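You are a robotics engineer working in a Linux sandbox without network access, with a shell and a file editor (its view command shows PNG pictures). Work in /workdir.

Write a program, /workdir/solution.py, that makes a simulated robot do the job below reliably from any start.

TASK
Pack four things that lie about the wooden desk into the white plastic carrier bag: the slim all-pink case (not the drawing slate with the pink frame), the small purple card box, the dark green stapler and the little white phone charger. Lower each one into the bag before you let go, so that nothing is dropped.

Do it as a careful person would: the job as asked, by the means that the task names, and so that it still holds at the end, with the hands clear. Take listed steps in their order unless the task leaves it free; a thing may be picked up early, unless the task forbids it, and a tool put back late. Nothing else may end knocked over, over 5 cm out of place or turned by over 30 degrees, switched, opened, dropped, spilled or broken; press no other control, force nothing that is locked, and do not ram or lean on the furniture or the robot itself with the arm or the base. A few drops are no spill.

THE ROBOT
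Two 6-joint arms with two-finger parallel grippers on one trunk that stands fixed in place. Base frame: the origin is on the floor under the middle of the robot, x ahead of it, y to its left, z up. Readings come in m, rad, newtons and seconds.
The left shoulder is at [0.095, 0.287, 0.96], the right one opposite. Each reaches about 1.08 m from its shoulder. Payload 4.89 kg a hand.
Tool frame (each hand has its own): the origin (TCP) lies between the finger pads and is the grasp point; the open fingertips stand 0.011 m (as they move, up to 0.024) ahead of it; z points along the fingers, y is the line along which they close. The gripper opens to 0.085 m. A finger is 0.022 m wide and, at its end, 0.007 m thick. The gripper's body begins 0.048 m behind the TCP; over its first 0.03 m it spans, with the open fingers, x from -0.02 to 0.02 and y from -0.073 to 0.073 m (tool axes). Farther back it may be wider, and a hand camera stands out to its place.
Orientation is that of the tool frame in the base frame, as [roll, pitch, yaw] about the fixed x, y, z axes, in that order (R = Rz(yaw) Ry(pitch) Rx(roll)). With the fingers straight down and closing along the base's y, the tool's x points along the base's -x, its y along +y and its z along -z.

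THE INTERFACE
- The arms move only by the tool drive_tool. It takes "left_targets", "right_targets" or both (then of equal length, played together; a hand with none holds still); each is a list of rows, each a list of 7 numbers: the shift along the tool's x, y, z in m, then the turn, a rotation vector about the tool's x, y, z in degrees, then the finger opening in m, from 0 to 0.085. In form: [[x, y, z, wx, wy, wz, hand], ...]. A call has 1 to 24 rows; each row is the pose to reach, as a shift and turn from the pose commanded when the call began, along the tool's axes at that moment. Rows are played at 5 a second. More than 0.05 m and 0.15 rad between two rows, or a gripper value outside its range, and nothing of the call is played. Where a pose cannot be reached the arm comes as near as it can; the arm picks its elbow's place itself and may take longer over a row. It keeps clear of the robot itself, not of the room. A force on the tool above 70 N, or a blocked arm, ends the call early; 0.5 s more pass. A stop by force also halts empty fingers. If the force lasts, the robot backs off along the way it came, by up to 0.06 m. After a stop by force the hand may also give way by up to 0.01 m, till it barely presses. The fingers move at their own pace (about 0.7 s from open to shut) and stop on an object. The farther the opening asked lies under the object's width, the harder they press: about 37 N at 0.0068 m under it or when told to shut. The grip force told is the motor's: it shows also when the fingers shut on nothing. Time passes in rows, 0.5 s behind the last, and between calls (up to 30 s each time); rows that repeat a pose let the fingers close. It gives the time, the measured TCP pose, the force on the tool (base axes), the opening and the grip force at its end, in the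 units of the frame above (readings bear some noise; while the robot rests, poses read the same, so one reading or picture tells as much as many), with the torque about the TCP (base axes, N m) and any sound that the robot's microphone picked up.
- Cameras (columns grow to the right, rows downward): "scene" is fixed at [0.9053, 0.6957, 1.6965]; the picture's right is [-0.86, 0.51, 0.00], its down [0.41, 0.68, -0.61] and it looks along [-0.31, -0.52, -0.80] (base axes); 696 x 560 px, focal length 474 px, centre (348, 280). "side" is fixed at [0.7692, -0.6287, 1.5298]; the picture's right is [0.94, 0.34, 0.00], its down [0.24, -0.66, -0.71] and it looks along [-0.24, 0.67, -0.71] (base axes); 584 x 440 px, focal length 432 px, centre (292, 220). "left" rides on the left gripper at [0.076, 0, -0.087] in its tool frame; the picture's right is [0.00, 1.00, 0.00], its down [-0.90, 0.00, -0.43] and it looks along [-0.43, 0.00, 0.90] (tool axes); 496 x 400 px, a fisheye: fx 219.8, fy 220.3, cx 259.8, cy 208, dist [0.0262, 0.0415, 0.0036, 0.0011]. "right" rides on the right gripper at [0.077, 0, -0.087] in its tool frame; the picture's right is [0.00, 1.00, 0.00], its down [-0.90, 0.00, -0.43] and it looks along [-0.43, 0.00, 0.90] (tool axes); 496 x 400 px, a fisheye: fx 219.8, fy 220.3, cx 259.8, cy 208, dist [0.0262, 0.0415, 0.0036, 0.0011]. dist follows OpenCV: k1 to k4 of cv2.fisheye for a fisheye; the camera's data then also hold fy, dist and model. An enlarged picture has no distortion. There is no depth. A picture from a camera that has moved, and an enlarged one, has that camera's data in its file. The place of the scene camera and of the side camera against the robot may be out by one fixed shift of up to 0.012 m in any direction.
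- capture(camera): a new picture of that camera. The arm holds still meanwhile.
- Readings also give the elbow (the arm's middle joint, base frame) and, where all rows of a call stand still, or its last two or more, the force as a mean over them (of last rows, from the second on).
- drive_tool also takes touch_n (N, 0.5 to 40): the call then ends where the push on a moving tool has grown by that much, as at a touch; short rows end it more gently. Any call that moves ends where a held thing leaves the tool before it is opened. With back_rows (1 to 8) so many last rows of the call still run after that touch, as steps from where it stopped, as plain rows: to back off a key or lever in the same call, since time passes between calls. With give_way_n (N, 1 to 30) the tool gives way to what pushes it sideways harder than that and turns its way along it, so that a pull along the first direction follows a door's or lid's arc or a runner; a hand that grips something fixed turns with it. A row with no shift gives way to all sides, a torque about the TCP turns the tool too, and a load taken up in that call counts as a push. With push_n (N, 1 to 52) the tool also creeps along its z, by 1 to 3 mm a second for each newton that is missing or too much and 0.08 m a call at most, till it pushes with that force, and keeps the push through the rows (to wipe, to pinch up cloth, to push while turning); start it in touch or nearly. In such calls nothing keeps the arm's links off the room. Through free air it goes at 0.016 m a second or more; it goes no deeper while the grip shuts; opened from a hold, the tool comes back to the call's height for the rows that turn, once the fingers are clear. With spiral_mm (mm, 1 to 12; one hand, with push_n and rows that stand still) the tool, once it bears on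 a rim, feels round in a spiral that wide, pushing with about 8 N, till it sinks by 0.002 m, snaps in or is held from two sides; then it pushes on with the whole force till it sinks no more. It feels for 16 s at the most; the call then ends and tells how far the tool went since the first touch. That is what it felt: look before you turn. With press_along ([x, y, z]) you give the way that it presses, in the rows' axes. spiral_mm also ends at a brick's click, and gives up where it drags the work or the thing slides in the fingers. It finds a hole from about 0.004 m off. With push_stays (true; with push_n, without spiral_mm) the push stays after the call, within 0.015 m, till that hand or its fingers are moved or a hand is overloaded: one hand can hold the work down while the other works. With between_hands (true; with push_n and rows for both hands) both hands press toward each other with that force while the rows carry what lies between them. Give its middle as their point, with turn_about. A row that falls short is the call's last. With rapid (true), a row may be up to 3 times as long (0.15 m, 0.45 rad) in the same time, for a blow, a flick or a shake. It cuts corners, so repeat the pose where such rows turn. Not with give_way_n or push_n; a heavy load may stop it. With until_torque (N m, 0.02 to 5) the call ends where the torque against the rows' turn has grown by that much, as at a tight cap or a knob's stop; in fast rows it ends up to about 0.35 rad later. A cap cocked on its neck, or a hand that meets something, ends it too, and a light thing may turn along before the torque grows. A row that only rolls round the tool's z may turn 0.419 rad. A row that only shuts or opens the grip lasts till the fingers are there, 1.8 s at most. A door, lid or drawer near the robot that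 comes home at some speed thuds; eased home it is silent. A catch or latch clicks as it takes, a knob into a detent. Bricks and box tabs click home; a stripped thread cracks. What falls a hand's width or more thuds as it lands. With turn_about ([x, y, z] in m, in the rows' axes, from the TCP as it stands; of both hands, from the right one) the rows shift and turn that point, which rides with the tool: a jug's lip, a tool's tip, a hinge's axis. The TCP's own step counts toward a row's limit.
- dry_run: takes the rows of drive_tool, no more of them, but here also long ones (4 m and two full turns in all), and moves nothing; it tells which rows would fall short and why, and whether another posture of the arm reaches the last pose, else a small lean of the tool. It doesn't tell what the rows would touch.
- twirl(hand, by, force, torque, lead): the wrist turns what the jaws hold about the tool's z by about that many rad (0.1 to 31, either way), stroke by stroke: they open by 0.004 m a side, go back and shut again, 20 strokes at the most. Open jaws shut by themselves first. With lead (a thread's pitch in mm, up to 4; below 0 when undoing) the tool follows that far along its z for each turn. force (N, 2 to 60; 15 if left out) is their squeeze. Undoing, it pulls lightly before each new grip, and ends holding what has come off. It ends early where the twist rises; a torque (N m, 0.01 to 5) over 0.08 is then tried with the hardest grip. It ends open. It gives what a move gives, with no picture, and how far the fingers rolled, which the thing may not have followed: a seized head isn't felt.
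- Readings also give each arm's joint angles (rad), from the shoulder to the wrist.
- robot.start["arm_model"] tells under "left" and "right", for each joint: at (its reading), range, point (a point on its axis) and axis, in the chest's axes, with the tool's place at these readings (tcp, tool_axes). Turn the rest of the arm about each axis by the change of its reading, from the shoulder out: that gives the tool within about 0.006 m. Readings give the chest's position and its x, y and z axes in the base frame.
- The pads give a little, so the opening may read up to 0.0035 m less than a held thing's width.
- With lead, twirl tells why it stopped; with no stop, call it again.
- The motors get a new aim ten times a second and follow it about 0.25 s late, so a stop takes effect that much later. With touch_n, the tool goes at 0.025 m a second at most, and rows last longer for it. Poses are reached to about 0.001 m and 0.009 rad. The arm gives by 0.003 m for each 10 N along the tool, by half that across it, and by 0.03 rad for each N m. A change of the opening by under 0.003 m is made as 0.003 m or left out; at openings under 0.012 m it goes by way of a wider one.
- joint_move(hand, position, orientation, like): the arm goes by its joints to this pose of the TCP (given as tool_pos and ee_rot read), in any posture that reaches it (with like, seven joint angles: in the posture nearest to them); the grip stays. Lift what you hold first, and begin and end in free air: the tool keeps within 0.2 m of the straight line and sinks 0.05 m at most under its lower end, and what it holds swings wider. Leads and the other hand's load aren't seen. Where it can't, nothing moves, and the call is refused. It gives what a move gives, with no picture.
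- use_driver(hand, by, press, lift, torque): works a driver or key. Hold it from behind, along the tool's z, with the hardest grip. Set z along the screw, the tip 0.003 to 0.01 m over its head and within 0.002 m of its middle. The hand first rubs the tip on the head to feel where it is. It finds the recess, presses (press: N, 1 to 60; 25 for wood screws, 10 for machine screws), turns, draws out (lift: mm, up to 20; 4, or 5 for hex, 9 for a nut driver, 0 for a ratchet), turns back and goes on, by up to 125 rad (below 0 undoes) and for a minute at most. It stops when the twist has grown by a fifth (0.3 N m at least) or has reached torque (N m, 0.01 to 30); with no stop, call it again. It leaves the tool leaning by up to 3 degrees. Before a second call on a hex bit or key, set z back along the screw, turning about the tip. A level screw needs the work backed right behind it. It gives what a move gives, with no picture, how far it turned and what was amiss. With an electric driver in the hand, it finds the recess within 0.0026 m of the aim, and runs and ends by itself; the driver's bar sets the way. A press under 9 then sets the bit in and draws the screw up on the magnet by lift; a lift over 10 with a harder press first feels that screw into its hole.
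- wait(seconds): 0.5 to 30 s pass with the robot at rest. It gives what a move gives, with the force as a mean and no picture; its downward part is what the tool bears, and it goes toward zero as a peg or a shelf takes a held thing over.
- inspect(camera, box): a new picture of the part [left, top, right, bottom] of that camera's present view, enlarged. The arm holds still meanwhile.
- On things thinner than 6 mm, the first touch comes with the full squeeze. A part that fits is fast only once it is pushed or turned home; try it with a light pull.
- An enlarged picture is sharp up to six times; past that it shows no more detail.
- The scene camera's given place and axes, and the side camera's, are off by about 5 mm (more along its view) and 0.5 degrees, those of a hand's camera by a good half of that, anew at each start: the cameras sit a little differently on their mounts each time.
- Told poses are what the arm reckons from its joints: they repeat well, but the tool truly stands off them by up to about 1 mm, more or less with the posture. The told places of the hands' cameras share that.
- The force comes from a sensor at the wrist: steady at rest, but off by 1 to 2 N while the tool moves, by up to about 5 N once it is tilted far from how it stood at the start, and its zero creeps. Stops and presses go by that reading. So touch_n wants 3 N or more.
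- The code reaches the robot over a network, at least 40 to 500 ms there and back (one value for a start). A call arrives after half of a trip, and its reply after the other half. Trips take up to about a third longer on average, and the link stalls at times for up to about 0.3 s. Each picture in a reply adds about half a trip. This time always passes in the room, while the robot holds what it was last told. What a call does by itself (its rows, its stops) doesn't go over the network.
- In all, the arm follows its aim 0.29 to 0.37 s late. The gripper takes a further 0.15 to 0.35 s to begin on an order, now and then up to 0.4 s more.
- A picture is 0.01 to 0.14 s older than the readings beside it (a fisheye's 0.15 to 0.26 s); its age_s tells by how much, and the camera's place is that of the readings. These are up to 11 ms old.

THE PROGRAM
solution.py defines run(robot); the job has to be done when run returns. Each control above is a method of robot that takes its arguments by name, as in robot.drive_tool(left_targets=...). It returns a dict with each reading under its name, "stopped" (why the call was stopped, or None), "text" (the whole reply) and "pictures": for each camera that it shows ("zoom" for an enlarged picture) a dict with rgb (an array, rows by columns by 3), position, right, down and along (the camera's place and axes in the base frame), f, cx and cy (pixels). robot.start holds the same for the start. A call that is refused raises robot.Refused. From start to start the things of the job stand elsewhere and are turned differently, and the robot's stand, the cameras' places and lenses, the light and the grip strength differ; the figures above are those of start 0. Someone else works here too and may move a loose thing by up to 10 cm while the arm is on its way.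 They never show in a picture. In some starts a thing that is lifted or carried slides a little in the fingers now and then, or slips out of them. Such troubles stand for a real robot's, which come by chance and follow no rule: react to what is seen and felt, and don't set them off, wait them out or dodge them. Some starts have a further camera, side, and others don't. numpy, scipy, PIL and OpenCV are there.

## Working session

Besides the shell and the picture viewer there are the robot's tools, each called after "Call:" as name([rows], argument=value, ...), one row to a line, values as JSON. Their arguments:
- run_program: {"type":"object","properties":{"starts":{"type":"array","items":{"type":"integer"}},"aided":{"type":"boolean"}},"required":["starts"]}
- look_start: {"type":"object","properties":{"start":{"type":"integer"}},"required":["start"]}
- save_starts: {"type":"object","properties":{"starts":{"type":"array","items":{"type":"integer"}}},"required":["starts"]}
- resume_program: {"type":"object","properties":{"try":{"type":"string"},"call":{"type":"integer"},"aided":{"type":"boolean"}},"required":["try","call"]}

Start 0 reads:
time: 0.0
left_tool_pos: [0.6073, 0.4252, 1.1279]
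left_ee_rot: [3.14, -0.001, 3.141]
left_force: [0.0, 0.0, 0.0]
left_ft_torque: [0.0, 0.0, 0.0]
left_grip_width: 0.0851
left_gripper_force: 0.1
left_joint angles: [-0.257, 0.093, 0.0, 1.513, 1.604, 1.573, -0.255]
left_elbow: [0.1, 0.423, 1.3831]
right_tool_pos: [0.4537, -0.1396, 1.2132]
right_ee_rot: [3.141, 0.002, 3.141]
right_force: [0.0, 0.0, 0.0]
right_ft_torque: [0.0, 0.0, 0.0]
right_grip_width: 0.0851
right_gripper_force: 0.1
right_joint angles: [0.339, -0.051, 0.0, 1.44, 1.391, 1.571, 0.339]
right_elbow: [0.037, -0.4209, 1.3839]
chest position: [0.0001, -0.0001, 0.9599]
chest axes: [[1.0, 0.0, 0.0], [0.0, 1.0, 0.0], [0.0, 0.0, 1.0]]
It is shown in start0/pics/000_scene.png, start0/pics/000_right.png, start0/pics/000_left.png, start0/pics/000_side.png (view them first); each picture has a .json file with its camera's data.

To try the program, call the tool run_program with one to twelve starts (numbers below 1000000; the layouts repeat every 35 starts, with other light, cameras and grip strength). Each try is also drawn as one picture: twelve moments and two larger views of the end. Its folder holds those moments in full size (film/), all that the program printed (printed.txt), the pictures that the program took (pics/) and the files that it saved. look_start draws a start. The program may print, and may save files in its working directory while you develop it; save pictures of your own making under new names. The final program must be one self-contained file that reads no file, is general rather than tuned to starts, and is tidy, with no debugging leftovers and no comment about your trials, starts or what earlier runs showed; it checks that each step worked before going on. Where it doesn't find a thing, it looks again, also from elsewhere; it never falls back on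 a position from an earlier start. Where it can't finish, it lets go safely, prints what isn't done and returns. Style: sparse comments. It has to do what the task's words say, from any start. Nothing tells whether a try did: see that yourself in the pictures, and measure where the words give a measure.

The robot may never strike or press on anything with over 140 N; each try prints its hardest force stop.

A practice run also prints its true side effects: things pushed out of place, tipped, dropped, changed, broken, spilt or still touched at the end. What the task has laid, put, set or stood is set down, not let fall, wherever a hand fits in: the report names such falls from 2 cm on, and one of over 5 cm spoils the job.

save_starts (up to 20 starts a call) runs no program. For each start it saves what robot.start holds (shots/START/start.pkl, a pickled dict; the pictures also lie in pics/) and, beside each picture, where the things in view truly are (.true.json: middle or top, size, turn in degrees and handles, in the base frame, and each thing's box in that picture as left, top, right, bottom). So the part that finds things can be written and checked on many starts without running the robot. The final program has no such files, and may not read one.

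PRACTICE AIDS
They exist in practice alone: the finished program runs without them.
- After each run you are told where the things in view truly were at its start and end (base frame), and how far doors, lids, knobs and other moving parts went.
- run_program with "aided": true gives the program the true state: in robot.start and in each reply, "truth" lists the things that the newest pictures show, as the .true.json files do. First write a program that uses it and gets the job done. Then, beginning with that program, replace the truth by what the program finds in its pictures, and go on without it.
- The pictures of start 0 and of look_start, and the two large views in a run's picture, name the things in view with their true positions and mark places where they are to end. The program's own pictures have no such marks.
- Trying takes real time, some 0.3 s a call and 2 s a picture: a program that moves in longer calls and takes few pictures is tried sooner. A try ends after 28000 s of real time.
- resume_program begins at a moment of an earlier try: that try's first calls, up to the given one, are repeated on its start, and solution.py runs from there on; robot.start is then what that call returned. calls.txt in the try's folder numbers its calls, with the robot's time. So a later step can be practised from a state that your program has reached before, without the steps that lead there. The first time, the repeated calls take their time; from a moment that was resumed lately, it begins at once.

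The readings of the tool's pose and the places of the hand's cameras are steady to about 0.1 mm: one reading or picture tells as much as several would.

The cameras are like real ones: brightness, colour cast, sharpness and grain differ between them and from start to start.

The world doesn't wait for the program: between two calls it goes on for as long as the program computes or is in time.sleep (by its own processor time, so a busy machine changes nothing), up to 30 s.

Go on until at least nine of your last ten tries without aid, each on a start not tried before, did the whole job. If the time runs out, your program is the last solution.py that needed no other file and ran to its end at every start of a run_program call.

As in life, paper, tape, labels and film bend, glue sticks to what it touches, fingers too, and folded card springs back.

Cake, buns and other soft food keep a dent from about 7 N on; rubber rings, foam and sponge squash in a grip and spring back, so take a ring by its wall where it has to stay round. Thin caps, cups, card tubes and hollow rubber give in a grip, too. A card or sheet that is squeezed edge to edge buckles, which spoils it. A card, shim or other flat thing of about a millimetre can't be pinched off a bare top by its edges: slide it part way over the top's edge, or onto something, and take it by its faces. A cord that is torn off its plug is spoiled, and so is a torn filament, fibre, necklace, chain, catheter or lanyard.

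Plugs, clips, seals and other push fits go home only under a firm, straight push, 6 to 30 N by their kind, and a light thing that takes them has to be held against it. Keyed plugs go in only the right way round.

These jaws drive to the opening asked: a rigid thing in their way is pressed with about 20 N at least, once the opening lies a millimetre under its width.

```bash
cd /workdir; ls -laR . | head -50; cat start0/pics/*.json; nproc; free -g; python3 -c "import numpy, scipy, cv2, PIL; print(numpy.__version__, scipy.__version__, cv2.__version__, PIL.__version__)"; python3 --version; pip list 2>/dev/null
```

```text
.:
total 16
drwxr-xr-x  4 agent agent 4096 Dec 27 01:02 .
drwxr-xr-x 22 root  root  4096 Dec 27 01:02 ..
drwxr-xr-x  2 agent agent 4096 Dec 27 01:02 pics
drwxr-xr-x  3 agent agent 4096 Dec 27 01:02 start0

./pics:
total 8
drwxr-xr-x 2 agent agent 4096 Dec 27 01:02 .
drwxr-xr-x 4 agent agent 4096 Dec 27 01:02 ..

./start0:
total 12
drwxr-xr-x 3 agent agent 4096 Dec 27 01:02 .
drwxr-xr-x 4 agent agent 4096 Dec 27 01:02 ..
drwxr-xr-x 2 agent agent 4096 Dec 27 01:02 pics

./start0/pics:
total 1540
drwxr-xr-x 2 agent agent   4096 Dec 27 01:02 .
drwxr-xr-x 3 agent agent   4096 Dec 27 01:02 ..
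-rw-r--r-- 1 agent agent    270 Jan  1  1970 000_left.json
-rw-r--r-- 1 agent agent 245722 Jan  1  1970 000_left.png
-rw-r--r-- 1 agent agent    268 Jan  1  1970 000_right.json
-rw-r--r-- 1 agent agent 301661 Jan  1  1970 000_right.png
-rw-r--r-- 1 agent agent    197 Jan  1  1970 000_scene.json
-rw-r--r-- 1 agent agent 647121 Jan  1  1970 000_scene.png
-rw-r--r-- 1 agent agent    197 Jan  1  1970 000_side.json
-rw-r--r-- 1 agent agent 352309 Jan  1  1970 000_side.png
{"position": [0.531, 0.4252, 1.2149], "right": [-0.0003, 1.0, 0.0017], "down": [0.9029, -0.0004, 0.4299], "along": [0.4299, 0.0017, -0.9029], "f": 219.8, "cx": 259.8, "cy": 208.0, "fy": 220.3, "dist": [0.0262, 0.0415, 0.0036, 0.0011], "model": "fisheye", "age_s": 0.213}{"position": [0.377, -0.14, 1.2996], "right": [0.0009, 1.0, 0.0011], "down": [0.9019, -0.0013, 0.4318], "along": [0.4318, 0.0006, -0.9019], "f": 219.8, "cx": 259.8, "cy": 208.0, "fy": 220.3, "dist": [0.0262, 0.0415, 0.0036, 0.0011], "model": "fisheye", "age_s": 0.231}{"position": [0.9053, 0.6957, 1.6965], "right": [-0.8574, 0.5146, 0.0], "down": [0.4091, 0.6817, -0.6066], "along": [-0.3121, -0.5201, -0.795], "f": 474.0, "cx": 348.0, "cy": 280.0, "age_s": 0.079}{"position": [0.7692, -0.6287, 1.5298], "right": [0.939, 0.3439, 0.0], "down": [0.2427, -0.6627, -0.7084], "along": [-0.2436, 0.6652, -0.7058], "f": 432.1, "cx": 292.0, "cy": 220.0, "age_s": 0.078}2
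               total        used        free      shared  buff/cache   available
Mem:               3           0           3           0           0           3
Swap:              0           0           0
2.3.5 1.16.1 4.12.0 12.3.0
Python 3.13.15
```

View /workdir/start0/pics/000_scene.png

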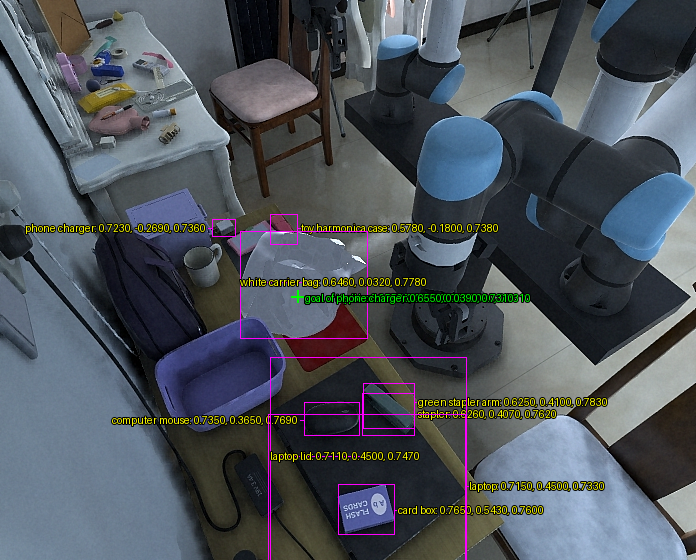

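View /workdir/start0/pics/000_side.png

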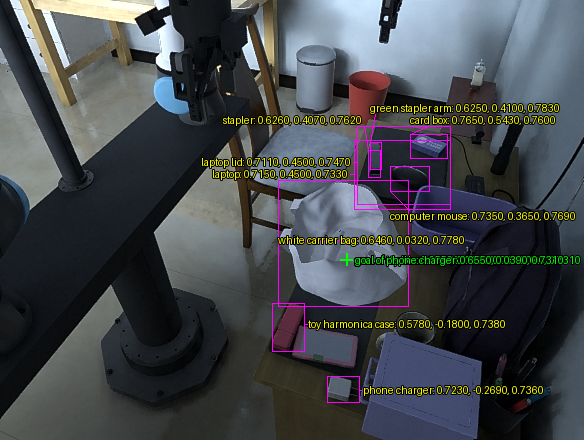

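View /workdir/start0/pics/000_left.png

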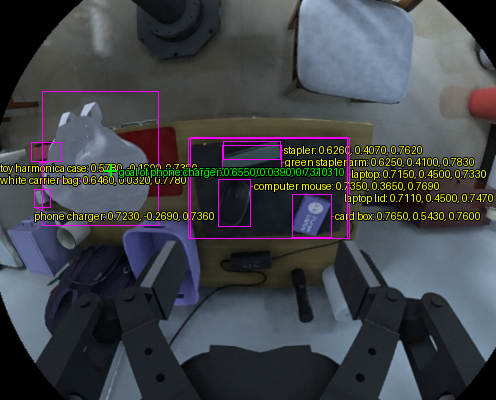

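View /workdir/start0/pics/000_right.png

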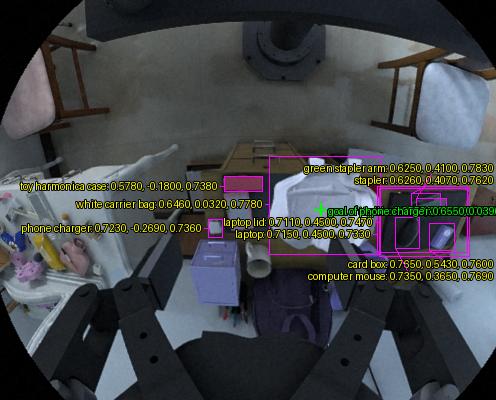

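Call:
save_starts(starts=[0,1,2,3,4,5,6,7,8,9,10,11,12,13,14,15,16,17,18,19])

```text
shots/0: start.pkl, pics/000_scene.true.json, pics/000_right.true.json, pics/000_left.true.json, pics/000_side.true.json
shots/1: start.pkl, pics/000_scene.true.json, pics/000_right.true.json, pics/000_left.true.json, pics/000_side.true.json
shots/2: start.pkl, pics/000_scene.true.json, pics/000_right.true.json, pics/000_left.true.json, pics/000_side.true.json
shots/3: start.pkl, pics/000_scene.true.json, pics/000_right.true.json, pics/000_left.true.json, pics/000_side.true.json
shots/4: start.pkl, pics/000_scene.true.json, pics/000_right.true.json, pics/000_left.true.json, pics/000_side.true.json
shots/5: start.pkl, pics/000_scene.true.json, pics/000_right.true.json, pics/000_left.true.json, pics/000_side.true.json
shots/6: start.pkl, pics/000_scene.true.json, pics/000_right.true.json, pics/000_left.true.json, pics/000_side.true.json
shots/7: start.pkl, pics/000_scene.true.json, pics/000_right.true.json, pics/000_left.true.json, pics/000_side.true.json
shots/8: start.pkl, pics/000_scene.true.json, pics/000_right.true.json, pics/000_left.true.json, pics/000_side.true.json
shots/9: start.pkl, pics/000_scene.true.json, pics/000_right.true.json, pics/000_left.true.json, pics/000_side.true.json
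shots/10: start.pkl, pics/000_scene.true.json, pics/000_right.true.json, pics/000_left.true.json, pics/000_side.true.json
shots/11: start.pkl, pics/000_scene.true.json, pics/000_right.true.json, pics/000_left.true.json, pics/000_side.true.json
shots/12: start.pkl, pics/000_scene.true.json, pics/000_right.true.json, pics/000_left.true.json, pics/000_side.true.json
shots/13: start.pkl, pics/000_scene.true.json, pics/000_right.true.json, pics/000_left.true.json, pics/000_side.true.json
shots/14: start.pkl, pics/000_scene.true.json, pics/000_right.true.json, pics/000_left.true.json, pics/000_side.true.json
shots/15: start.pkl, pics/000_scene.true.json, pics/000_right.true.json, pics/000_left.true.json, pics/000_side.true.json
shots/16: start.pkl, pics/000_scene.true.json, pics/000_right.true.json, pics/000_left.true.json, pics/000_side.true.json
shots/17: start.pkl, pics/000_scene.true.json, pics/000_right.true.json, pics/000_left.true.json, pics/000_side.true.json
shots/18: start.pkl, pics/000_scene.true.json, pics/000_right.true.json, pics/000_left.true.json, pics/000_side.true.json
shots/19: start.pkl, pics/000_scene.true.json, pics/000_right.true.json, pics/000_left.true.json, pics/000_side.true.json
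```

```bash
cd /workdir; ls -la shots/0 shots/0/pics; for c in scene right left side; do cat shots/0/pics/000_$c.true.json; echo; done; python3 -c "
import pickle
s=pickle.load(open('shots/0/start.pkl','rb'))
for k,v in s.items():
    if k=='pictures':
        for c,p in v.items(): print(c,{a:(b if a!='rgb' else b.shape) for a,b in p.items()})
    else: print(k,repr(v))
"
```

```text
shots/0:
total 3076
drwxr-xr-x  3 agent agent    4096 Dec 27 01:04 .
drwxr-xr-x 22 agent agent    4096 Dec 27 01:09 ..
drwxr-xr-x  2 agent agent    4096 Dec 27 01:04 pics
-rw-r--r--  1 agent agent 3135778 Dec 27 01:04 start.pkl

shots/0/pics:
total 1552
drwxr-xr-x 2 agent agent   4096 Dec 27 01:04 .
drwxr-xr-x 3 agent agent   4096 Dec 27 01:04 ..
-rw-r--r-- 1 agent agent    270 Jan  1  1970 000_left.json
-rw-r--r-- 1 agent agent 240582 Jan  1  1970 000_left.png
-rw-r--r-- 1 agent agent   1744 Jan  1  1970 000_left.true.json
-rw-r--r-- 1 agent agent    268 Jan  1  1970 000_right.json
-rw-r--r-- 1 agent agent 299926 Jan  1  1970 000_right.png
-rw-r--r-- 1 agent agent   1750 Jan  1  1970 000_right.true.json
-rw-r--r-- 1 agent agent    197 Jan  1  1970 000_scene.json
-rw-r--r-- 1 agent agent 650580 Jan  1  1970 000_scene.png
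-rw-r--r-- 1 agent agent   1750 Jan  1  1970 000_scene.true.json
-rw-r--r-- 1 agent agent    197 Jan  1  1970 000_side.json
-rw-r--r-- 1 agent agent 350273 Jan  1  1970 000_side.png
-rw-r--r-- 1 agent agent   1750 Jan  1  1970 000_side.true.json
{"time_s": 0.0, "things": [{"name": "toy harmonica case", "centre": [0.578, -0.18, 0.738], "size": [0.105, 0.039, 0.02], "yaw": -90.0, "tilt": 0, "foot_top_z": [0.728, 0.748], "box": [270, 214, 297, 244]}, {"name": "white carrier bag", "centre": [0.646, 0.032, 0.778], "corners": [[0.788, 0.014, 0.741], [0.687, 0.163, 0.778], [0.487, 0.105, 0.821], [0.576, -0.095, 0.771]], "top_z": 0.915, "box": [240, 231, 367, 338]}, {"name": "card box", "centre": [0.765, 0.543, 0.76], "size": [0.09, 0.06, 0.02], "yaw": -18.0, "tilt": 0, "foot_top_z": [0.75, 0.77], "box": [338, 484, 394, 534]}, {"name": "stapler", "centre": [0.626, 0.407, 0.762], "size": [0.118, 0.03, 0.024], "yaw": 106.0, "tilt": 0, "foot_top_z": [0.75, 0.774], "box": [362, 393, 414, 435]}, {"name": "phone charger", "centre": [0.723, -0.269, 0.736], "size": [0.034, 0.056, 0.022], "yaw": -85.0, "tilt": 0, "foot_top_z": [0.725, 0.747], "box": [212, 219, 235, 236]}, {"name": "green stapler arm", "centre": [0.625, 0.41, 0.783], "handles": [[0.615, 0.446, 0.793]], "moves": "turns", "axis": [-0.96, -0.27, 0.0], "pivot": [0.639, 0.361, 0.77], "now": -0.0, "shut_open": [0.0, 6.0], "box": [363, 383, 414, 428]}, {"name": "computer mouse", "centre": [0.735, 0.365, 0.769], "size": [0.062, 0.112, 0.037], "yaw": 70.0, "tilt": 0, "foot_top_z": [0.75, 0.787], "box": [304, 402, 359, 435]}, {"name": "laptop lid", "centre": [0.711, 0.45, 0.747], "handles": [[0.596, 0.444, 0.747]], "moves": "turns", "axis": [-0.05, 1.0, 0.0], "pivot": [0.829, 0.456, 0.743], "now": -0.0, "shut_open": [0.0, 125.0], "box":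 [270, 357, 466, 560]}, {"name": "laptop", "centre": [0.715, 0.45, 0.733], "size": [0.345, 0.24, 0.016], "yaw": -87.0, "tilt": 0, "foot_top_z": [0.725, 0.741], "box": [268, 414, 465, 560]}]}
{"time_s": 0.0, "things": [{"name": "toy harmonica case", "centre": [0.578, -0.18, 0.738], "size": [0.105, 0.039, 0.02], "yaw": -90.0, "tilt": 0, "foot_top_z": [0.728, 0.748], "box": [224, 176, 262, 191]}, {"name": "white carrier bag", "centre": [0.646, 0.032, 0.778], "corners": [[0.788, 0.014, 0.741], [0.687, 0.163, 0.778], [0.487, 0.105, 0.821], [0.576, -0.095, 0.771]], "top_z": 0.915, "box": [269, 156, 380, 254]}, {"name": "card box", "centre": [0.765, 0.543, 0.76], "size": [0.09, 0.06, 0.02], "yaw": -18.0, "tilt": 0, "foot_top_z": [0.75, 0.77], "box": [429, 223, 454, 250]}, {"name": "stapler", "centre": [0.626, 0.407, 0.762], "size": [0.118, 0.03, 0.024], "yaw": 106.0, "tilt": 0, "foot_top_z": [0.75, 0.774], "box": [411, 193, 440, 212]}, {"name": "phone charger", "centre": [0.723, -0.269, 0.736], "size": [0.034, 0.056, 0.022], "yaw": -85.0, "tilt": 0, "foot_top_z": [0.725, 0.747], "box": [208, 219, 222, 237]}, {"name": "green stapler arm", "centre": [0.625, 0.41, 0.783], "handles": [[0.615, 0.446, 0.793]], "moves": "turns", "axis": [-0.96, -0.27, 0.0], "pivot": [0.639, 0.361, 0.77], "now": -0.0, "shut_open": [0.0, 6.0], "box": [416, 198, 446, 214]}, {"name": "computer mouse", "centre": [0.735, 0.365, 0.769], "size": [0.062, 0.112, 0.037], "yaw": 70.0, "tilt": 0, "foot_top_z": [0.75, 0.787], "box": [395, 217, 419, 248]}, {"name": "laptop lid", "centre": [0.711, 0.45, 0.747], "handles": [[0.596, 0.444, 0.747]], "moves": "turns", "axis": [-0.05, 1.0, 0.0], "pivot": [0.829, 0.456, 0.743], "now": -0.0, "shut_open": [0.0, 125.0], "box": [379, 188, 469, 256]}, {"name": "laptop", "centre":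 [0.715, 0.45, 0.733], "size": [0.345, 0.24, 0.016], "yaw": -87.0, "tilt": 0, "foot_top_z": [0.725, 0.741], "box": [377, 186, 467, 252]}]}
{"time_s": 0.0, "things": [{"name": "toy harmonica case", "centre": [0.578, -0.18, 0.738], "size": [0.105, 0.039, 0.02], "yaw": -90.0, "tilt": 0, "foot_top_z": [0.728, 0.748], "box": [31, 142, 61, 161]}, {"name": "white carrier bag", "centre": [0.646, 0.032, 0.778], "corners": [[0.788, 0.014, 0.741], [0.687, 0.163, 0.778], [0.487, 0.105, 0.821], [0.576, -0.095, 0.771]], "top_z": 0.915, "box": [42, 91, 158, 225]}, {"name": "card box", "centre": [0.765, 0.543, 0.76], "size": [0.09, 0.06, 0.02], "yaw": -18.0, "tilt": 0, "foot_top_z": [0.75, 0.77], "box": [292, 194, 331, 237]}, {"name": "stapler", "centre": [0.626, 0.407, 0.762], "size": [0.118, 0.03, 0.024], "yaw": 106.0, "tilt": 0, "foot_top_z": [0.75, 0.774], "box": [223, 141, 280, 159]}, {"name": "phone charger", "centre": [0.723, -0.269, 0.736], "size": [0.034, 0.056, 0.022], "yaw": -85.0, "tilt": 0, "foot_top_z": [0.725, 0.747], "box": [34, 189, 50, 207]}, {"name": "green stapler arm", "centre": [0.625, 0.41, 0.783], "handles": [[0.615, 0.446, 0.793]], "moves": "turns", "axis": [-0.96, -0.27, 0.0], "pivot": [0.639, 0.361, 0.77], "now": -0.0, "shut_open": [0.0, 6.0], "box": [222, 145, 281, 171]}, {"name": "computer mouse", "centre": [0.735, 0.365, 0.769], "size": [0.062, 0.112, 0.037], "yaw": 70.0, "tilt": 0, "foot_top_z": [0.75, 0.787], "box": [218, 179, 250, 226]}, {"name": "laptop lid", "centre": [0.711, 0.45, 0.747], "handles": [[0.596, 0.444, 0.747]], "moves": "turns", "axis": [-0.05, 1.0, 0.0], "pivot": [0.829, 0.456, 0.743], "now": -0.0, "shut_open": [0.0, 125.0], "box": [188, 138, 349, 238]}, {"name": "laptop", "centre": [0.715, 0.45, 0.733], "size": [0.345, 0.24, 0.016], "yaw":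 -87.0, "tilt": 0, "foot_top_z": [0.725, 0.741], "box": [190, 137, 347, 238]}]}
{"time_s": 0.0, "things": [{"name": "toy harmonica case", "centre": [0.578, -0.18, 0.738], "size": [0.105, 0.039, 0.02], "yaw": -90.0, "tilt": 0, "foot_top_z": [0.728, 0.748], "box": [272, 303, 304, 351]}, {"name": "white carrier bag", "centre": [0.646, 0.032, 0.778], "corners": [[0.788, 0.014, 0.741], [0.687, 0.163, 0.778], [0.487, 0.105, 0.821], [0.576, -0.095, 0.771]], "top_z": 0.915, "box": [278, 180, 408, 306]}, {"name": "card box", "centre": [0.765, 0.543, 0.76], "size": [0.09, 0.06, 0.02], "yaw": -18.0, "tilt": 0, "foot_top_z": [0.75, 0.77], "box": [410, 134, 447, 158]}, {"name": "stapler", "centre": [0.626, 0.407, 0.762], "size": [0.118, 0.03, 0.024], "yaw": 106.0, "tilt": 0, "foot_top_z": [0.75, 0.774], "box": [368, 150, 380, 177]}, {"name": "phone charger", "centre": [0.723, -0.269, 0.736], "size": [0.034, 0.056, 0.022], "yaw": -85.0, "tilt": 0, "foot_top_z": [0.725, 0.747], "box": [327, 376, 359, 402]}, {"name": "green stapler arm", "centre": [0.625, 0.41, 0.783], "handles": [[0.615, 0.446, 0.793]], "moves": "turns", "axis": [-0.96, -0.27, 0.0], "pivot": [0.639, 0.361, 0.77], "now": -0.0, "shut_open": [0.0, 6.0], "box": [370, 142, 381, 169]}, {"name": "computer mouse", "centre": [0.735, 0.365, 0.769], "size": [0.062, 0.112, 0.037], "yaw": 70.0, "tilt": 0, "foot_top_z": [0.75, 0.787], "box": [390, 166, 429, 191]}, {"name": "laptop lid", "centre": [0.711, 0.45, 0.747], "handles": [[0.596, 0.444, 0.747]], "moves": "turns", "axis": [-0.05, 1.0, 0.0], "pivot": [0.829, 0.456, 0.743], "now": -0.0, "shut_open": [0.0, 125.0], "box": [357, 126, 450, 204]}, {"name": "laptop", "centre": [0.715, 0.45, 0.733], "size": [0.345, 0.24, 0.016], "yaw": -87.0, "tilt": 0, "foot_top_z": [0.725, 0.741], "box":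 [354, 140, 450, 209]}]}
stopped None
text 'time: 0.0\nleft_tool_pos: [0.6073, 0.4252, 1.1279]\nleft_ee_rot: [3.14, -0.001, 3.141]\nleft_force: [0.0, 0.0, 0.0]\nleft_ft_torque: [0.0, 0.0, 0.0]\nleft_grip_width: 0.0851\nleft_gripper_force: 0.1\nleft_joint angles: [-0.257, 0.093, 0.0, 1.513, 1.604, 1.573, -0.255]\nleft_elbow: [0.1, 0.423, 1.3831]\nright_tool_pos: [0.4537, -0.1396, 1.2132]\nright_ee_rot: [3.141, 0.002, 3.141]\nright_force: [0.0, 0.0, 0.0]\nright_ft_torque: [0.0, 0.0, 0.0]\nright_grip_width: 0.0851\nright_gripper_force: 0.1\nright_joint angles: [0.339, -0.051, 0.0, 1.44, 1.391, 1.571, 0.339]\nright_elbow: [0.037, -0.4209, 1.3839]\nchest position: [0.0001, -0.0001, 0.9599]\nchest axes: [[1.0, 0.0, 0.0], [0.0, 1.0, 0.0], [0.0, 0.0, 1.0]]'
time 0.0
left_tool_pos [0.6073, 0.4252, 1.1279]
left_ee_rot [3.14, -0.001, 3.141]
left_force [0.0, 0.0, 0.0]
left_ft_torque [0.0, 0.0, 0.0]
left_grip_width 0.0851
left_gripper_force 0.1
left_joint angles [-0.257, 0.093, 0.0, 1.513, 1.604, 1.573, -0.255]
left_elbow [0.1, 0.423, 1.3831]
right_tool_pos [0.4537, -0.1396, 1.2132]
right_ee_rot [3.141, 0.002, 3.141]
right_force [0.0, 0.0, 0.0]
right_ft_torque [0.0, 0.0, 0.0]
right_grip_width 0.0851
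right_gripper_force 0.1
right_joint angles [0.339, -0.051, 0.0, 1.44, 1.391, 1.571, 0.339]
right_elbow [0.037, -0.4209, 1.3839]
chest position [0.0001, -0.0001, 0.9599]
chest axes [[1.0, 0.0, 0.0], [0.0, 1.0, 0.0], [0.0, 0.0, 1.0]]
scene {'position': array([0.9053, 0.6957, 1.6965]), 'right': array([-0.8574,  0.5146,  0.    ]), 'down': array([ 0.4091,  0.6817, -0.6066]), 'along': array([-0.3121, -0.5201, -0.795 ]), 'f': 474.0, 'cx': 348.0, 'cy': 280.0, 'age_s': 0.079, 'rgb': (560, 696, 3)}
right {'position': array([ 0.377 , -0.14  ,  1.2996]), 'right': array([9.0e-04, 1.0e+00, 1.1e-03]), 'down': array([ 0.9019, -0.0013,  0.4318]), 'along': array([ 4.318e-01,  6.000e-04, -9.019e-01]), 'f': 219.8, 'cx': 259.8, 'cy': 208.0, 'fy': 220.3, 'dist': array([0.0262, 0.0415, 0.0036, 0.0011]), 'model': 'fisheye', 'age_s': 0.231, 'rgb': (400, 496, 3)}
left {'position': array([0.531 , 0.4252, 1.2149]), 'right': array([-3.0e-04,  1.0e+00,  1.7e-03]), 'down': array([ 9.029e-01, -4.000e-04,  4.299e-01]), 'along': array([ 0.4299,  0.0017, -0.9029]), 'f': 219.8, 'cx': 259.8, 'cy': 208.0, 'fy': 220.3, 'dist': array([0.0262, 0.0415, 0.0036, 0.0011]), 'model': 'fisheye', 'age_s': 0.213, 'rgb': (400, 496, 3)}
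side {'position': array([ 0.7692, -0.6287,  1.5298]), 'right': array([0.939 , 0.3439, 0.    ]), 'down': array([ 0.2427, -0.6627, -0.7084]), 'along': array([-0.2436,  0.6652, -0.7058]), 'f': 432.1, 'cx': 292.0, 'cy': 220.0, 'age_s': 0.078, 'rgb': (440, 584, 3)}
arm_model {'left': {'at': [-0.25621, 0.09198, 0.0, 1.51268, 1.60448, 1.57167, -0.25552], 'range': [[-2.96706, 2.96706], [-1.65806, 1.95477], [0.0, 0.0], [0.03491, 2.86234], [-1.15192, 4.76475], [-2.96706, 2.96706], [-3.05433, 3.05433]], 'point': [[0.06, 0.42, 0.0], [0.095, 0.2865, 0.0], [0.095, 0.2865, 0.0], [0.0995, 0.4231, 0.4232], [0.4785, 0.5224, 0.4099], [0.5107, 0.3995, 0.4099], [0.6074, 0.4249, 0.3099]], 'axis': [[0.0, 0.0, -1.0], [-0.2533, 0.9674, 0.0], [0.0, 0.0, 0.0], [-0.2533, 0.9674, 0.0], [0.2533, -0.9674, 0.0], [0.9674, 0.2533, -0.0001], [0.0003, -0.0009, 1.0]], 'slides': [False, False, False, False, False, False, False], 'tcp': [0.6073, 0.4251, 0.1679], 'tool_axes': [[-1.0, -0.0006, 0.0003], [-0.0006, 1.0, 0.0009], [-0.0003, 0.0009, -1.0]]}, 'right': {'at': [0.33807, -0.05114, 0.0, 1.44025, 1.39103, 1.57097, 0.33859], 'range': [[-2.96706, 2.96706], [-1.65806, 1.95477], [0.0, 0.0], [0.03491, 2.86234], [-1.15192, 4.76475], [-2.96706, 2.96706], [-3.05433, 3.05433]], 'point': [[0.06, -0.42, 0.0], [0.0142, -0.2898, 0.0], [0.0142, -0.2898, 0.0], [0.0372, -0.4206, 0.4244], [0.4009, -0.2927, 0.4953], [0.3588, -0.1729, 0.4953], [0.4533, -0.1397, 0.3954]], 'axis': [[0.0, 0.0, 1.0], [-0.3316, 0.9434, 0.0], [0.0, 0.0, 0.0], [-0.3316, 0.9434, 0.0], [0.3316, -0.9434, 0.0], [-0.9434, -0.3316, -0.0018], [0.0018, 0.0005, -1.0]], 'slides': [False, False, False, False, False, False, False], 'tcp': [0.4536, -0.1396, 0.2534], 'tool_axes': [[-1.0, 0.0005, -0.0018], [0.0005, 1.0, 0.0005], [0.0018, 0.0005, -1.0]]}}
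```

Call:
save_starts(starts=[20,21,22,23,24,25,26,27,28,29,30,31,32,33,34])

```text
shots/20: start.pkl, pics/000_scene.true.json, pics/000_right.true.json, pics/000_left.true.json, pics/000_side.true.json
shots/21: start.pkl, pics/000_scene.true.json, pics/000_right.true.json, pics/000_left.true.json, pics/000_side.true.json
shots/22: start.pkl, pics/000_scene.true.json, pics/000_right.true.json, pics/000_left.true.json, pics/000_side.true.json
shots/23: start.pkl, pics/000_scene.true.json, pics/000_right.true.json, pics/000_left.true.json, pics/000_side.true.json
shots/24: start.pkl, pics/000_scene.true.json, pics/000_right.true.json, pics/000_left.true.json, pics/000_side.true.json
shots/25: start.pkl, pics/000_scene.true.json, pics/000_right.true.json, pics/000_left.true.json, pics/000_side.true.json
shots/26: start.pkl, pics/000_scene.true.json, pics/000_right.true.json, pics/000_left.true.json, pics/000_side.true.json
shots/27: start.pkl, pics/000_scene.true.json, pics/000_right.true.json, pics/000_left.true.json, pics/000_side.true.json
shots/28: start.pkl, pics/000_scene.true.json, pics/000_right.true.json, pics/000_left.true.json, pics/000_side.true.json
shots/29: start.pkl, pics/000_scene.true.json, pics/000_right.true.json, pics/000_left.true.json, pics/000_side.true.json
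shots/30: start.pkl, pics/000_scene.true.json, pics/000_right.true.json, pics/000_left.true.json, pics/000_side.true.json
shots/31: start.pkl, pics/000_scene.true.json, pics/000_right.true.json, pics/000_left.true.json, pics/000_side.true.json
shots/32: start.pkl, pics/000_scene.true.json, pics/000_right.true.json, pics/000_left.true.json, pics/000_side.true.json
shots/33: start.pkl, pics/000_scene.true.json, pics/000_right.true.json, pics/000_left.true.json, pics/000_side.true.json
shots/34: start.pkl, pics/000_scene.true.json, pics/000_right.true.json, pics/000_left.true.json, pics/000_side.true.json
```

```bash
cd /workdir; mkdir -p tools viz; cat > tools/common.py <<'E'
import pickle, json, glob, os, numpy as np, cv2
def load(s):
    st=pickle.load(open(f'/workdir/shots/{s}/start.pkl','rb'))
    tr={}
    for f in glob.glob(f'/workdir/shots/{s}/pics/*.true.json'):
        for t in json.load(open(f))['things']: tr[t['name']]=t
    return st,tr
def starts():
    return sorted(int(d) for d in os.listdir('/workdir/shots'))
def save(fn,rgb): cv2.imwrite('/workdir/viz/'+fn,np.ascontiguousarray(rgb[...,::-1]) if rgb.ndim==3 else rgb)
def grid(ims,cols):
    h=max(i.shape[0] for i in ims); w=max(i.shape[1] for i in ims)
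    rows=(len(ims)+cols-1)//cols
    o=np.zeros((rows*h,cols*w,3),np.uint8)
    for k,i in enumerate(ims):
        if i.ndim==2: i=np.dstack([i]*3)
        o[(k//cols)*h:(k//cols)*h+i.shape[0],(k%cols)*w:(k%cols)*w+i.shape[1]]=i
    return o
E
cat > tools/list.py <<'E'
from common import *
for s in starts():
    st,tr=load(s)
    print(s,list(st['pictures']),'L',st['left_tool_pos'],'R',st['right_tool_pos'],'chest',st['chest position'],'scene',st['pictures']['scene']['position'])
    for n in ['toy harmonica case','card box','stapler','phone charger','computer mouse','laptop']:
        t=tr.get(n)
        print('    ',n,t and (t['centre'],t['size'],t['yaw'],t['tilt'],t['foot_top_z']))
    t=tr['white carrier bag']; print('     bag',t['centre'],t['corners'],t['top_z'], set(tr)-{'toy harmonica case','card box','stapler','phone charger','computer mouse','laptop','white carrier bag','laptop lid','green stapler arm'})
E
cd tools; python3 list.py | head -130
```

```text
0 ['scene', 'right', 'left', 'side'] L [0.6073, 0.4252, 1.1279] R [0.4537, -0.1396, 1.2132] chest [0.0001, -0.0001, 0.9599] scene [0.9053 0.6957 1.6965]
     toy harmonica case ([0.578, -0.18, 0.738], [0.105, 0.039, 0.02], -90.0, 0, [0.728, 0.748])
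     card box ([0.765, 0.543, 0.76], [0.09, 0.06, 0.02], -18.0, 0, [0.75, 0.77])
     stapler ([0.626, 0.407, 0.762], [0.118, 0.03, 0.024], 106.0, 0, [0.75, 0.774])
     phone charger ([0.723, -0.269, 0.736], [0.034, 0.056, 0.022], -85.0, 0, [0.725, 0.747])
     computer mouse ([0.735, 0.365, 0.769], [0.062, 0.112, 0.037], 70.0, 0, [0.75, 0.787])
     laptop ([0.715, 0.45, 0.733], [0.345, 0.24, 0.016], -87.0, 0, [0.725, 0.741])
     bag [0.646, 0.032, 0.778] [[0.788, 0.014, 0.741], [0.687, 0.163, 0.778], [0.487, 0.105, 0.821], [0.576, -0.095, 0.771]] 0.915 set()
1 ['scene', 'right', 'left', 'side'] L [0.5122, 0.2282, 1.1887] R [0.4638, -0.0995, 1.1554] chest [0.0001, -0.0001, 0.9601] scene [0.3917 0.7986 1.5458]
     toy harmonica case ([0.678, -0.18, 0.738], [0.105, 0.039, 0.02], -90.0, 0, [0.728, 0.748])
     card box ([0.844, 0.485, 0.76], [0.09, 0.06, 0.02], 5.0, 0, [0.75, 0.77])
     stapler ([0.73, 0.37, 0.762], [0.118, 0.03, 0.024], -90.0, 0, [0.75, 0.774])
     phone charger ([0.766, -0.281, 0.736], [0.034, 0.056, 0.022], 98.0, 0, [0.725, 0.747])
     computer mouse None
     laptop None
     bag [0.746, 0.032, 0.778] [[0.888, 0.014, 0.741], [0.787, 0.163, 0.778], [0.587, 0.105, 0.821], [0.676, -0.095, 0.771]] 0.915 set()
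2 ['scene', 'right', 'left', 'side'] L [0.5456, 0.2908, 1.1272] R [0.5623, -0.2159, 1.1361] chest [0.0001, -0.0, 0.96] scene [0.9519 0.9899 1.9694]
     toy harmonica case ([0.678, -0.18, 0.738], [0.105, 0.039, 0.02], -90.0, 0, [0.728, 0.748])
     card box ([0.829, 0.55, 0.76], [0.09, 0.06, 0.02], 39.0, 0, [0.75, 0.77])
     stapler ([0.73, 0.37, 0.762], [0.118, 0.03, 0.024], -90.0, 0, [0.75, 0.774])
     phone charger ([0.823, -0.269, 0.736], [0.034, 0.056, 0.022], -85.0, 0, [0.725, 0.747])
     computer mouse None
     laptop None
     bag [0.746, 0.032, 0.778] [[0.888, 0.014, 0.741], [0.787, 0.163, 0.778], [0.588, 0.104, 0.821], [0.676, -0.095, 0.771]] 0.915 set()
3 ['scene', 'right', 'left', 'side'] L [0.5152, 0.331, 1.2247] R [0.4576, -0.1241, 1.2086] chest [-0.0, -0.0, 0.96] scene [ 0.8338 -0.743   1.8667]
     toy harmonica case ([0.578, -0.13, 0.738], [0.105, 0.039, 0.02], -90.0, 0, [0.728, 0.748])
     card box ([0.759, 0.537, 0.76], [0.09, 0.06, 0.02], 20.0, 0, [0.75, 0.77])
     stapler ([0.63, 0.42, 0.762], [0.118, 0.03, 0.024], -90.0, 0, [0.75, 0.774])
     phone charger ([0.723, -0.219, 0.736], [0.034, 0.056, 0.022], -85.0, 0, [0.725, 0.747])
     computer mouse None
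     laptop None
     bag [0.646, 0.082, 0.778] [[0.788, 0.064, 0.741], [0.687, 0.213, 0.778], [0.488, 0.154, 0.821], [0.576, -0.045, 0.771]] 0.915 set()
4 ['scene', 'right', 'left', 'side'] L [0.5353, 0.3697, 1.1336] R [0.4685, -0.0735, 1.1769] chest [0.0001, -0.0002, 0.9599] scene [ 0.6891 -0.6286  1.4703]
     toy harmonica case ([0.628, -0.13, 0.738], [0.105, 0.039, 0.02], -90.0, 0, [0.728, 0.748])
     card box ([0.713, 0.578, 0.76], [0.09, 0.06, 0.02], -132.0, 0, [0.75, 0.77])
     stapler ([0.68, 0.42, 0.762], [0.118, 0.03, 0.024], -90.0, 0, [0.75, 0.774])
     phone charger ([0.643, -0.225, 0.736], [0.034, 0.056, 0.022], -101.0, 0, [0.725, 0.747])
     computer mouse ([0.785, 0.415, 0.769], [0.062, 0.112, 0.037], 70.0, 0, [0.75, 0.787])
     laptop None
     bag [0.696, 0.082, 0.778] [[0.838, 0.064, 0.741], [0.737, 0.213, 0.778], [0.538, 0.154, 0.821], [0.626, -0.045, 0.771]] 0.915 set()
5 ['scene', 'right', 'left', 'side'] L [0.5288, 0.2811, 1.146] R [0.3774, -0.0911, 1.2305] chest [0.0, -0.0001, 0.9601] scene [ 0.468  -0.4216  1.7671]
     toy harmonica case ([0.628, -0.18, 0.738], [0.105, 0.039, 0.02], -90.0, 0, [0.728, 0.748])
     card box ([0.742, 0.485, 0.76], [0.09, 0.06, 0.02], 162.0, 0, [0.75, 0.77])
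     stapler ([0.68, 0.37, 0.762], [0.118, 0.03, 0.024], -90.0, 0, [0.75, 0.774])
     phone charger ([0.773, -0.269, 0.736], [0.034, 0.056, 0.022], -85.0, 0, [0.725, 0.747])
     computer mouse None
     laptop None
     bag [0.696, 0.032, 0.778] [[0.838, 0.014, 0.741], [0.737, 0.163, 0.778], [0.538, 0.104, 0.821], [0.626, -0.095, 0.771]] 0.915 set()
6 ['scene', 'right', 'left', 'side'] L [0.483, 0.3535, 1.2075] R [0.5424, -0.1422, 1.1551] chest [0.0, 0.0001, 0.96] scene [ 0.8854 -1.2045  1.9944]
     toy harmonica case ([0.628, -0.18, 0.738], [0.105, 0.039, 0.02], -90.0, 0, [0.728, 0.748])
     card box ([0.716, 0.578, 0.76], [0.09, 0.06, 0.02], 142.0, 0, [0.75, 0.77])
     stapler ([0.832, 0.51, 0.762], [0.118, 0.03, 0.024], -101.0, 0, [0.75, 0.774])
     phone charger ([0.645, -0.278, 0.736], [0.034, 0.056, 0.022], 95.0, 0, [0.725, 0.747])
     computer mouse None
     laptop None
     bag [0.696, 0.032, 0.778] [[0.838, 0.014, 0.741], [0.737, 0.163, 0.778], [0.537, 0.105, 0.821], [0.626, -0.095, 0.771]] 0.915 set()
7 ['scene', 'right', 'left', 'side'] L [0.483, 0.2844, 1.2178] R [0.4644, -0.0971, 1.2073] chest [-0.0001, 0.0001, 0.96] scene [ 0.8427 -0.562   2.0771]
     toy harmonica case ([0.628, -0.18, 0.738], [0.105, 0.039, 0.02], -90.0, 0, [0.728, 0.748])
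     card box ([0.705, 0.578, 0.76], [0.09, 0.06, 0.02], 35.0, 0, [0.75, 0.77])
     stapler ([0.68, 0.37, 0.762], [0.118, 0.03, 0.024], -90.0, 0, [0.75, 0.774])
     phone charger ([0.72, -0.282, 0.736], [0.034, 0.056, 0.022], -90.0, 0, [0.725, 0.747])
     computer mouse None
     laptop None
     bag [0.696, 0.032, 0.778] [[0.838, 0.014, 0.741], [0.737, 0.163, 0.778], [0.538, 0.104, 0.821], [0.626, -0.095, 0.771]] 0.915 set()
8 ['scene', 'right', 'left', 'side'] L [0.4978, 0.2582, 1.2125] R [0.5239, -0.1989, 1.1994] chest [-0.0001, 0.0001, 0.9599] scene [ 0.8074 -0.6775  1.4675]
     toy harmonica case ([0.628, -0.18, 0.738], [0.105, 0.039, 0.02], -90.0, 0, [0.728, 0.748])
     card box ([0.7, 0.547, 0.76], [0.09, 0.06, 0.02], -54.0, 0, [0.75, 0.77])
     stapler ([0.68, 0.37, 0.762], [0.118, 0.03, 0.024], -90.0, 0, [0.75, 0.774])
     phone charger ([0.773, -0.269, 0.736], [0.034, 0.056, 0.022], -85.0, 0, [0.725, 0.747])
     computer mouse None
     laptop None
     bag [0.696, 0.032, 0.778] [[0.838, 0.014, 0.741], [0.737, 0.163, 0.778], [0.538, 0.104, 0.821], [0.626, -0.095, 0.771]] 0.915 set()
9 ['scene', 'right', 'left', 'side'] L [0.4977, 0.3472, 1.1506] R [0.4674, -0.0805, 1.1663] chest [-0.0001, -0.0, 0.96] scene [0.8769 0.6166 1.7664]
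     toy harmonica case ([0.628, -0.18, 0.738], [0.105, 0.039, 0.02], -90.0, 0, [0.728, 0.748])
     card box ([0.822, 0.508, 0.76], [0.09, 0.06, 0.02], 180.0, 0, [0.75, 0.77])
     stapler ([0.74, 0.507, 0.762], [0.118, 0.03, 0.024], -98.0, 0, [0.75, 0.774])
     phone charger ([0.773, -0.269, 0.736], [0.034, 0.056, 0.022], -85.0, 0, [0.725, 0.747])
     computer mouse None
     laptop None
     bag [0.696, 0.032, 0.778] [[0.838, 0.014, 0.741], [0.737, 0.163, 0.778], [0.537, 0.105, 0.821], [0.626, -0.095, 0.771]] 0.915 set()
10 ['scene', 'right', 'left', 'side'] L [0.4886, 0.3581, 1.1783] R [0.5389, -0.1533, 1.1332] chest [-0.0001, 0.0, 0.9602] scene [ 0.82   -0.3546  1.7628]
     toy harmonica case ([0.578, -0.18, 0.738], [0.105, 0.039, 0.02], -90.0, 0, [0.728, 0.748])
     card box ([0.705, 0.535, 0.76], [0.09, 0.06, 0.02], 152.0, 0, [0.75, 0.77])
     stapler ([0.63, 0.37, 0.762], [0.118, 0.03, 0.024], -90.0, 0, [0.75, 0.774])
     phone charger ([0.645, -0.281, 0.736], [0.034, 0.056, 0.022], -71.0, 0, [0.725, 0.747])
     computer mouse None
     laptop None
     bag [0.646, 0.032, 0.778] [[0.788, 0.014, 0.741], [0.687, 0.163, 0.778], [0.487, 0.105, 0.821], [0.576, -0.095, 0.771]] 0.915 {'eraser', 'grey writing pad', 'drawing slate'}
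11 ['scene', 'right', 'left', 'side'] L [0.5854, 0.3574, 1.1579] R [0.5324, -0.1757, 1.1323] chest [-0.0, 0.0, 0.96] scene [ 0.8938 -0.4795  1.6514]
     toy harmonica case ([0.578, -0.18, 0.738], [0.105, 0.039, 0.02], -90.0, 0, [0.728, 0.748])
     card box ([0.776, 0.554, 0.76], [0.09, 0.06, 0.02], 28.0, 0, [0.75, 0.77])
     stapler ([0.621, 0.349, 0.762], [0.118, 0.03, 0.024], 97.0, 0, [0.75, 0.774])
     phone charger ([0.723, -0.269, 0.736], [0.034, 0.056, 0.022], -85.0, 0, [0.725, 0.747])
     computer mouse ([0.735, 0.365, 0.769], [0.062, 0.112, 0.037], 70.0, 0, [0.75, 0.787])
     laptop None
     bag [0.646, 0.032, 0.778] [[0.788, 0.014, 0.741], [0.687, 0.163, 0.778], [0.487, 0.105, 0.821], [0.576, -0.095, 0.771]] 0.915 {'eraser', 'grey writing pad', 'drawing slate'}
12 ['scene', 'right', 'left', 'side'] L [0.5158, 0.4249, 1.2082] R [0.4589, -0.12, 1.1788] chest [-0.0, 0.0001, 0.9599] scene [ 0.7743 -0.5725  1.5623]
     toy harmonica case ([0.628, -0.13, 0.738], [0.105, 0.039, 0.02], -90.0, 0, [0.728, 0.748])
     card box ([0.695, 0.575, 0.76], [0.09, 0.06, 0.02], -168.0, 0, [0.75, 0.77])
     stapler ([0.68, 0.42, 0.762], [0.118, 0.03, 0.024], -90.0, 0, [0.75, 0.774])
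     phone charger ([0.773, -0.219, 0.736], [0.034, 0.056, 0.022], -85.0, 0, [0.725, 0.747])
     computer mouse None
     laptop None
     bag [0.696, 0.082, 0.778] [[0.838, 0.064, 0.741], [0.737, 0.213, 0.778], [0.537, 0.155, 0.821], [0.626, -0.045, 0.771]] 0.915 set()
13 ['scene', 'right', 'left', 'side'] L [0.5008, 0.2512, 1.1751] R [0.5306, -0.1807, 1.1534] chest [0.0001, -0.0001, 0.9599] scene [ 0.7184 -0.6547  1.5333]
     toy harmonica case ([0.628, -0.18, 0.738], [0.105, 0.039, 0.02], -90.0, 0, [0.728, 0.748])
     card box ([0.7, 0.554, 0.76], [0.09, 0.06, 0.02], 137.0, 0, [0.75, 0.77])
     stapler ([0.68, 0.37, 0.762], [0.118, 0.03, 0.024], -90.0, 0, [0.75, 0.774])
     phone charger ([0.773, -0.269, 0.736], [0.034, 0.056, 0.022], -85.0, 0, [0.725, 0.747])
     computer mouse None
     laptop None
     bag [0.696, 0.032, 0.778] [[0.838, 0.014, 0.741], [0.737, 0.163, 0.778], [0.537, 0.105, 0.821], [0.626, -0.095, 0.771]] 0.915 set()
14 ['scene', 'right', 'left', 'side'] L [0.565, 0.3745, 1.1398] R [0.5414, -0.1452, 1.1323] chest [-0.0001, -0.0, 0.9599] scene [0.8376 0.6484 1.7768]
     toy harmonica case ([0.578, -0.18, 0.738], [0.105, 0.039, 0.02], -90.0, 0, [0.728, 0.748])
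     card box ([0.695, 0.531, 0.76], [0.09, 0.06, 0.02], 44.0, 0, [0.75, 0.77])
     stapler ([0.617, 0.318, 0.762], [0.118, 0.03, 0.024], 89.0, 0, [0.75, 0.774])
     phone charger ([0.715, -0.28, 0.736], [0.034, 0.056, 0.022], -116.0, 0, [0.725, 0.747])
     computer mouse ([0.735, 0.365, 0.769], [0.062, 0.112, 0.037], 70.0, 0, [0.75, 0.787])
     laptop ([0.715, 0.45, 0.733], [0.345, 0.24, 0.016], -87.0, 0, [0.725, 0.741])
     bag [0.646, 0.032, 0.778] [[0.788, 0.014, 0.741], [0.687, 0.163, 0.778], [0.487, 0.105, 0.821], [0.576, -0.095, 0.771]] 0.915 {'grey writing pad', 'drawing slate'}
15 ['scene', 'right', 'left', 'side'] L [0.449, 0.3353, 1.2015] R [0.4667, -0.0838, 1.2046] chest [0.0001, 0.0002, 0.9598] scene [0.6857 0.9914 1.5433]
     toy harmonica case ([0.628, -0.13, 0.738], [0.105, 0.039, 0.02], -90.0, 0, [0.728, 0.748])
     card box ([0.734, 0.606, 0.76], [0.09, 0.06, 0.02], 72.0, 0, [0.75, 0.77])
     stapler ([0.683, 0.383, 0.762], [0.118, 0.03, 0.024], 86.0, 0, [0.75, 0.774])
     phone charger ([0.773, -0.219, 0.736], [0.034, 0.056, 0.022], -85.0, 0, [0.725, 0.747])
     computer mouse None
     laptop None
     bag [0.696, 0.082, 0.778] [[0.838, 0.064, 0.741], [0.737, 0.213, 0.778], [0.538, 0.154, 0.821], [0.626, -0.045, 0.771]] 0.915 set()
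16 ['scene', 'right', 'left', 'side'] L [0.484, 0.2826, 1.2348] R [0.5436, -0.1371, 1.1644] chest [-0.0, -0.0, 0.9601] scene [ 0.8297 -0.3922  1.7371]
     toy harmonica case ([0.628, -0.18, 0.738], [0.105, 0.039, 0.02], -90.0, 0, [0.728, 0.748])Traceback (most recent call last):
  File "/workdir/tools/list.py", line 8, in <module>
    t=tr['white carrier bag']; print('     bag',t['centre'],t['corners'],t['top_z'], set(tr)-{'toy harmonica case','card box','stapler','phone charger','computer mouse','laptop','white carrier bag','laptop lid','green stapler arm'})
                               ~~~~~^^^^^^^^^^^^^^^^^^^^^^^^^^^^^^^^^^^^^^^^^^^^^^^^^^^^^^^^^^^^^^^^^^^^^^^^^^^^^^^^^^^^^^^^^^^^^^^^^^^^^^^^^^^^^^^^^^^^^^^^^^^^^^^^^^^^^^^^^^^^^^^^^^^^^^^^^^^^^^^^^^^^^^^^^^^^^^^^^^^^^^^^^^^^^^^^^^^^
BrokenPipeError: [Errno 32] Broken pipe
```

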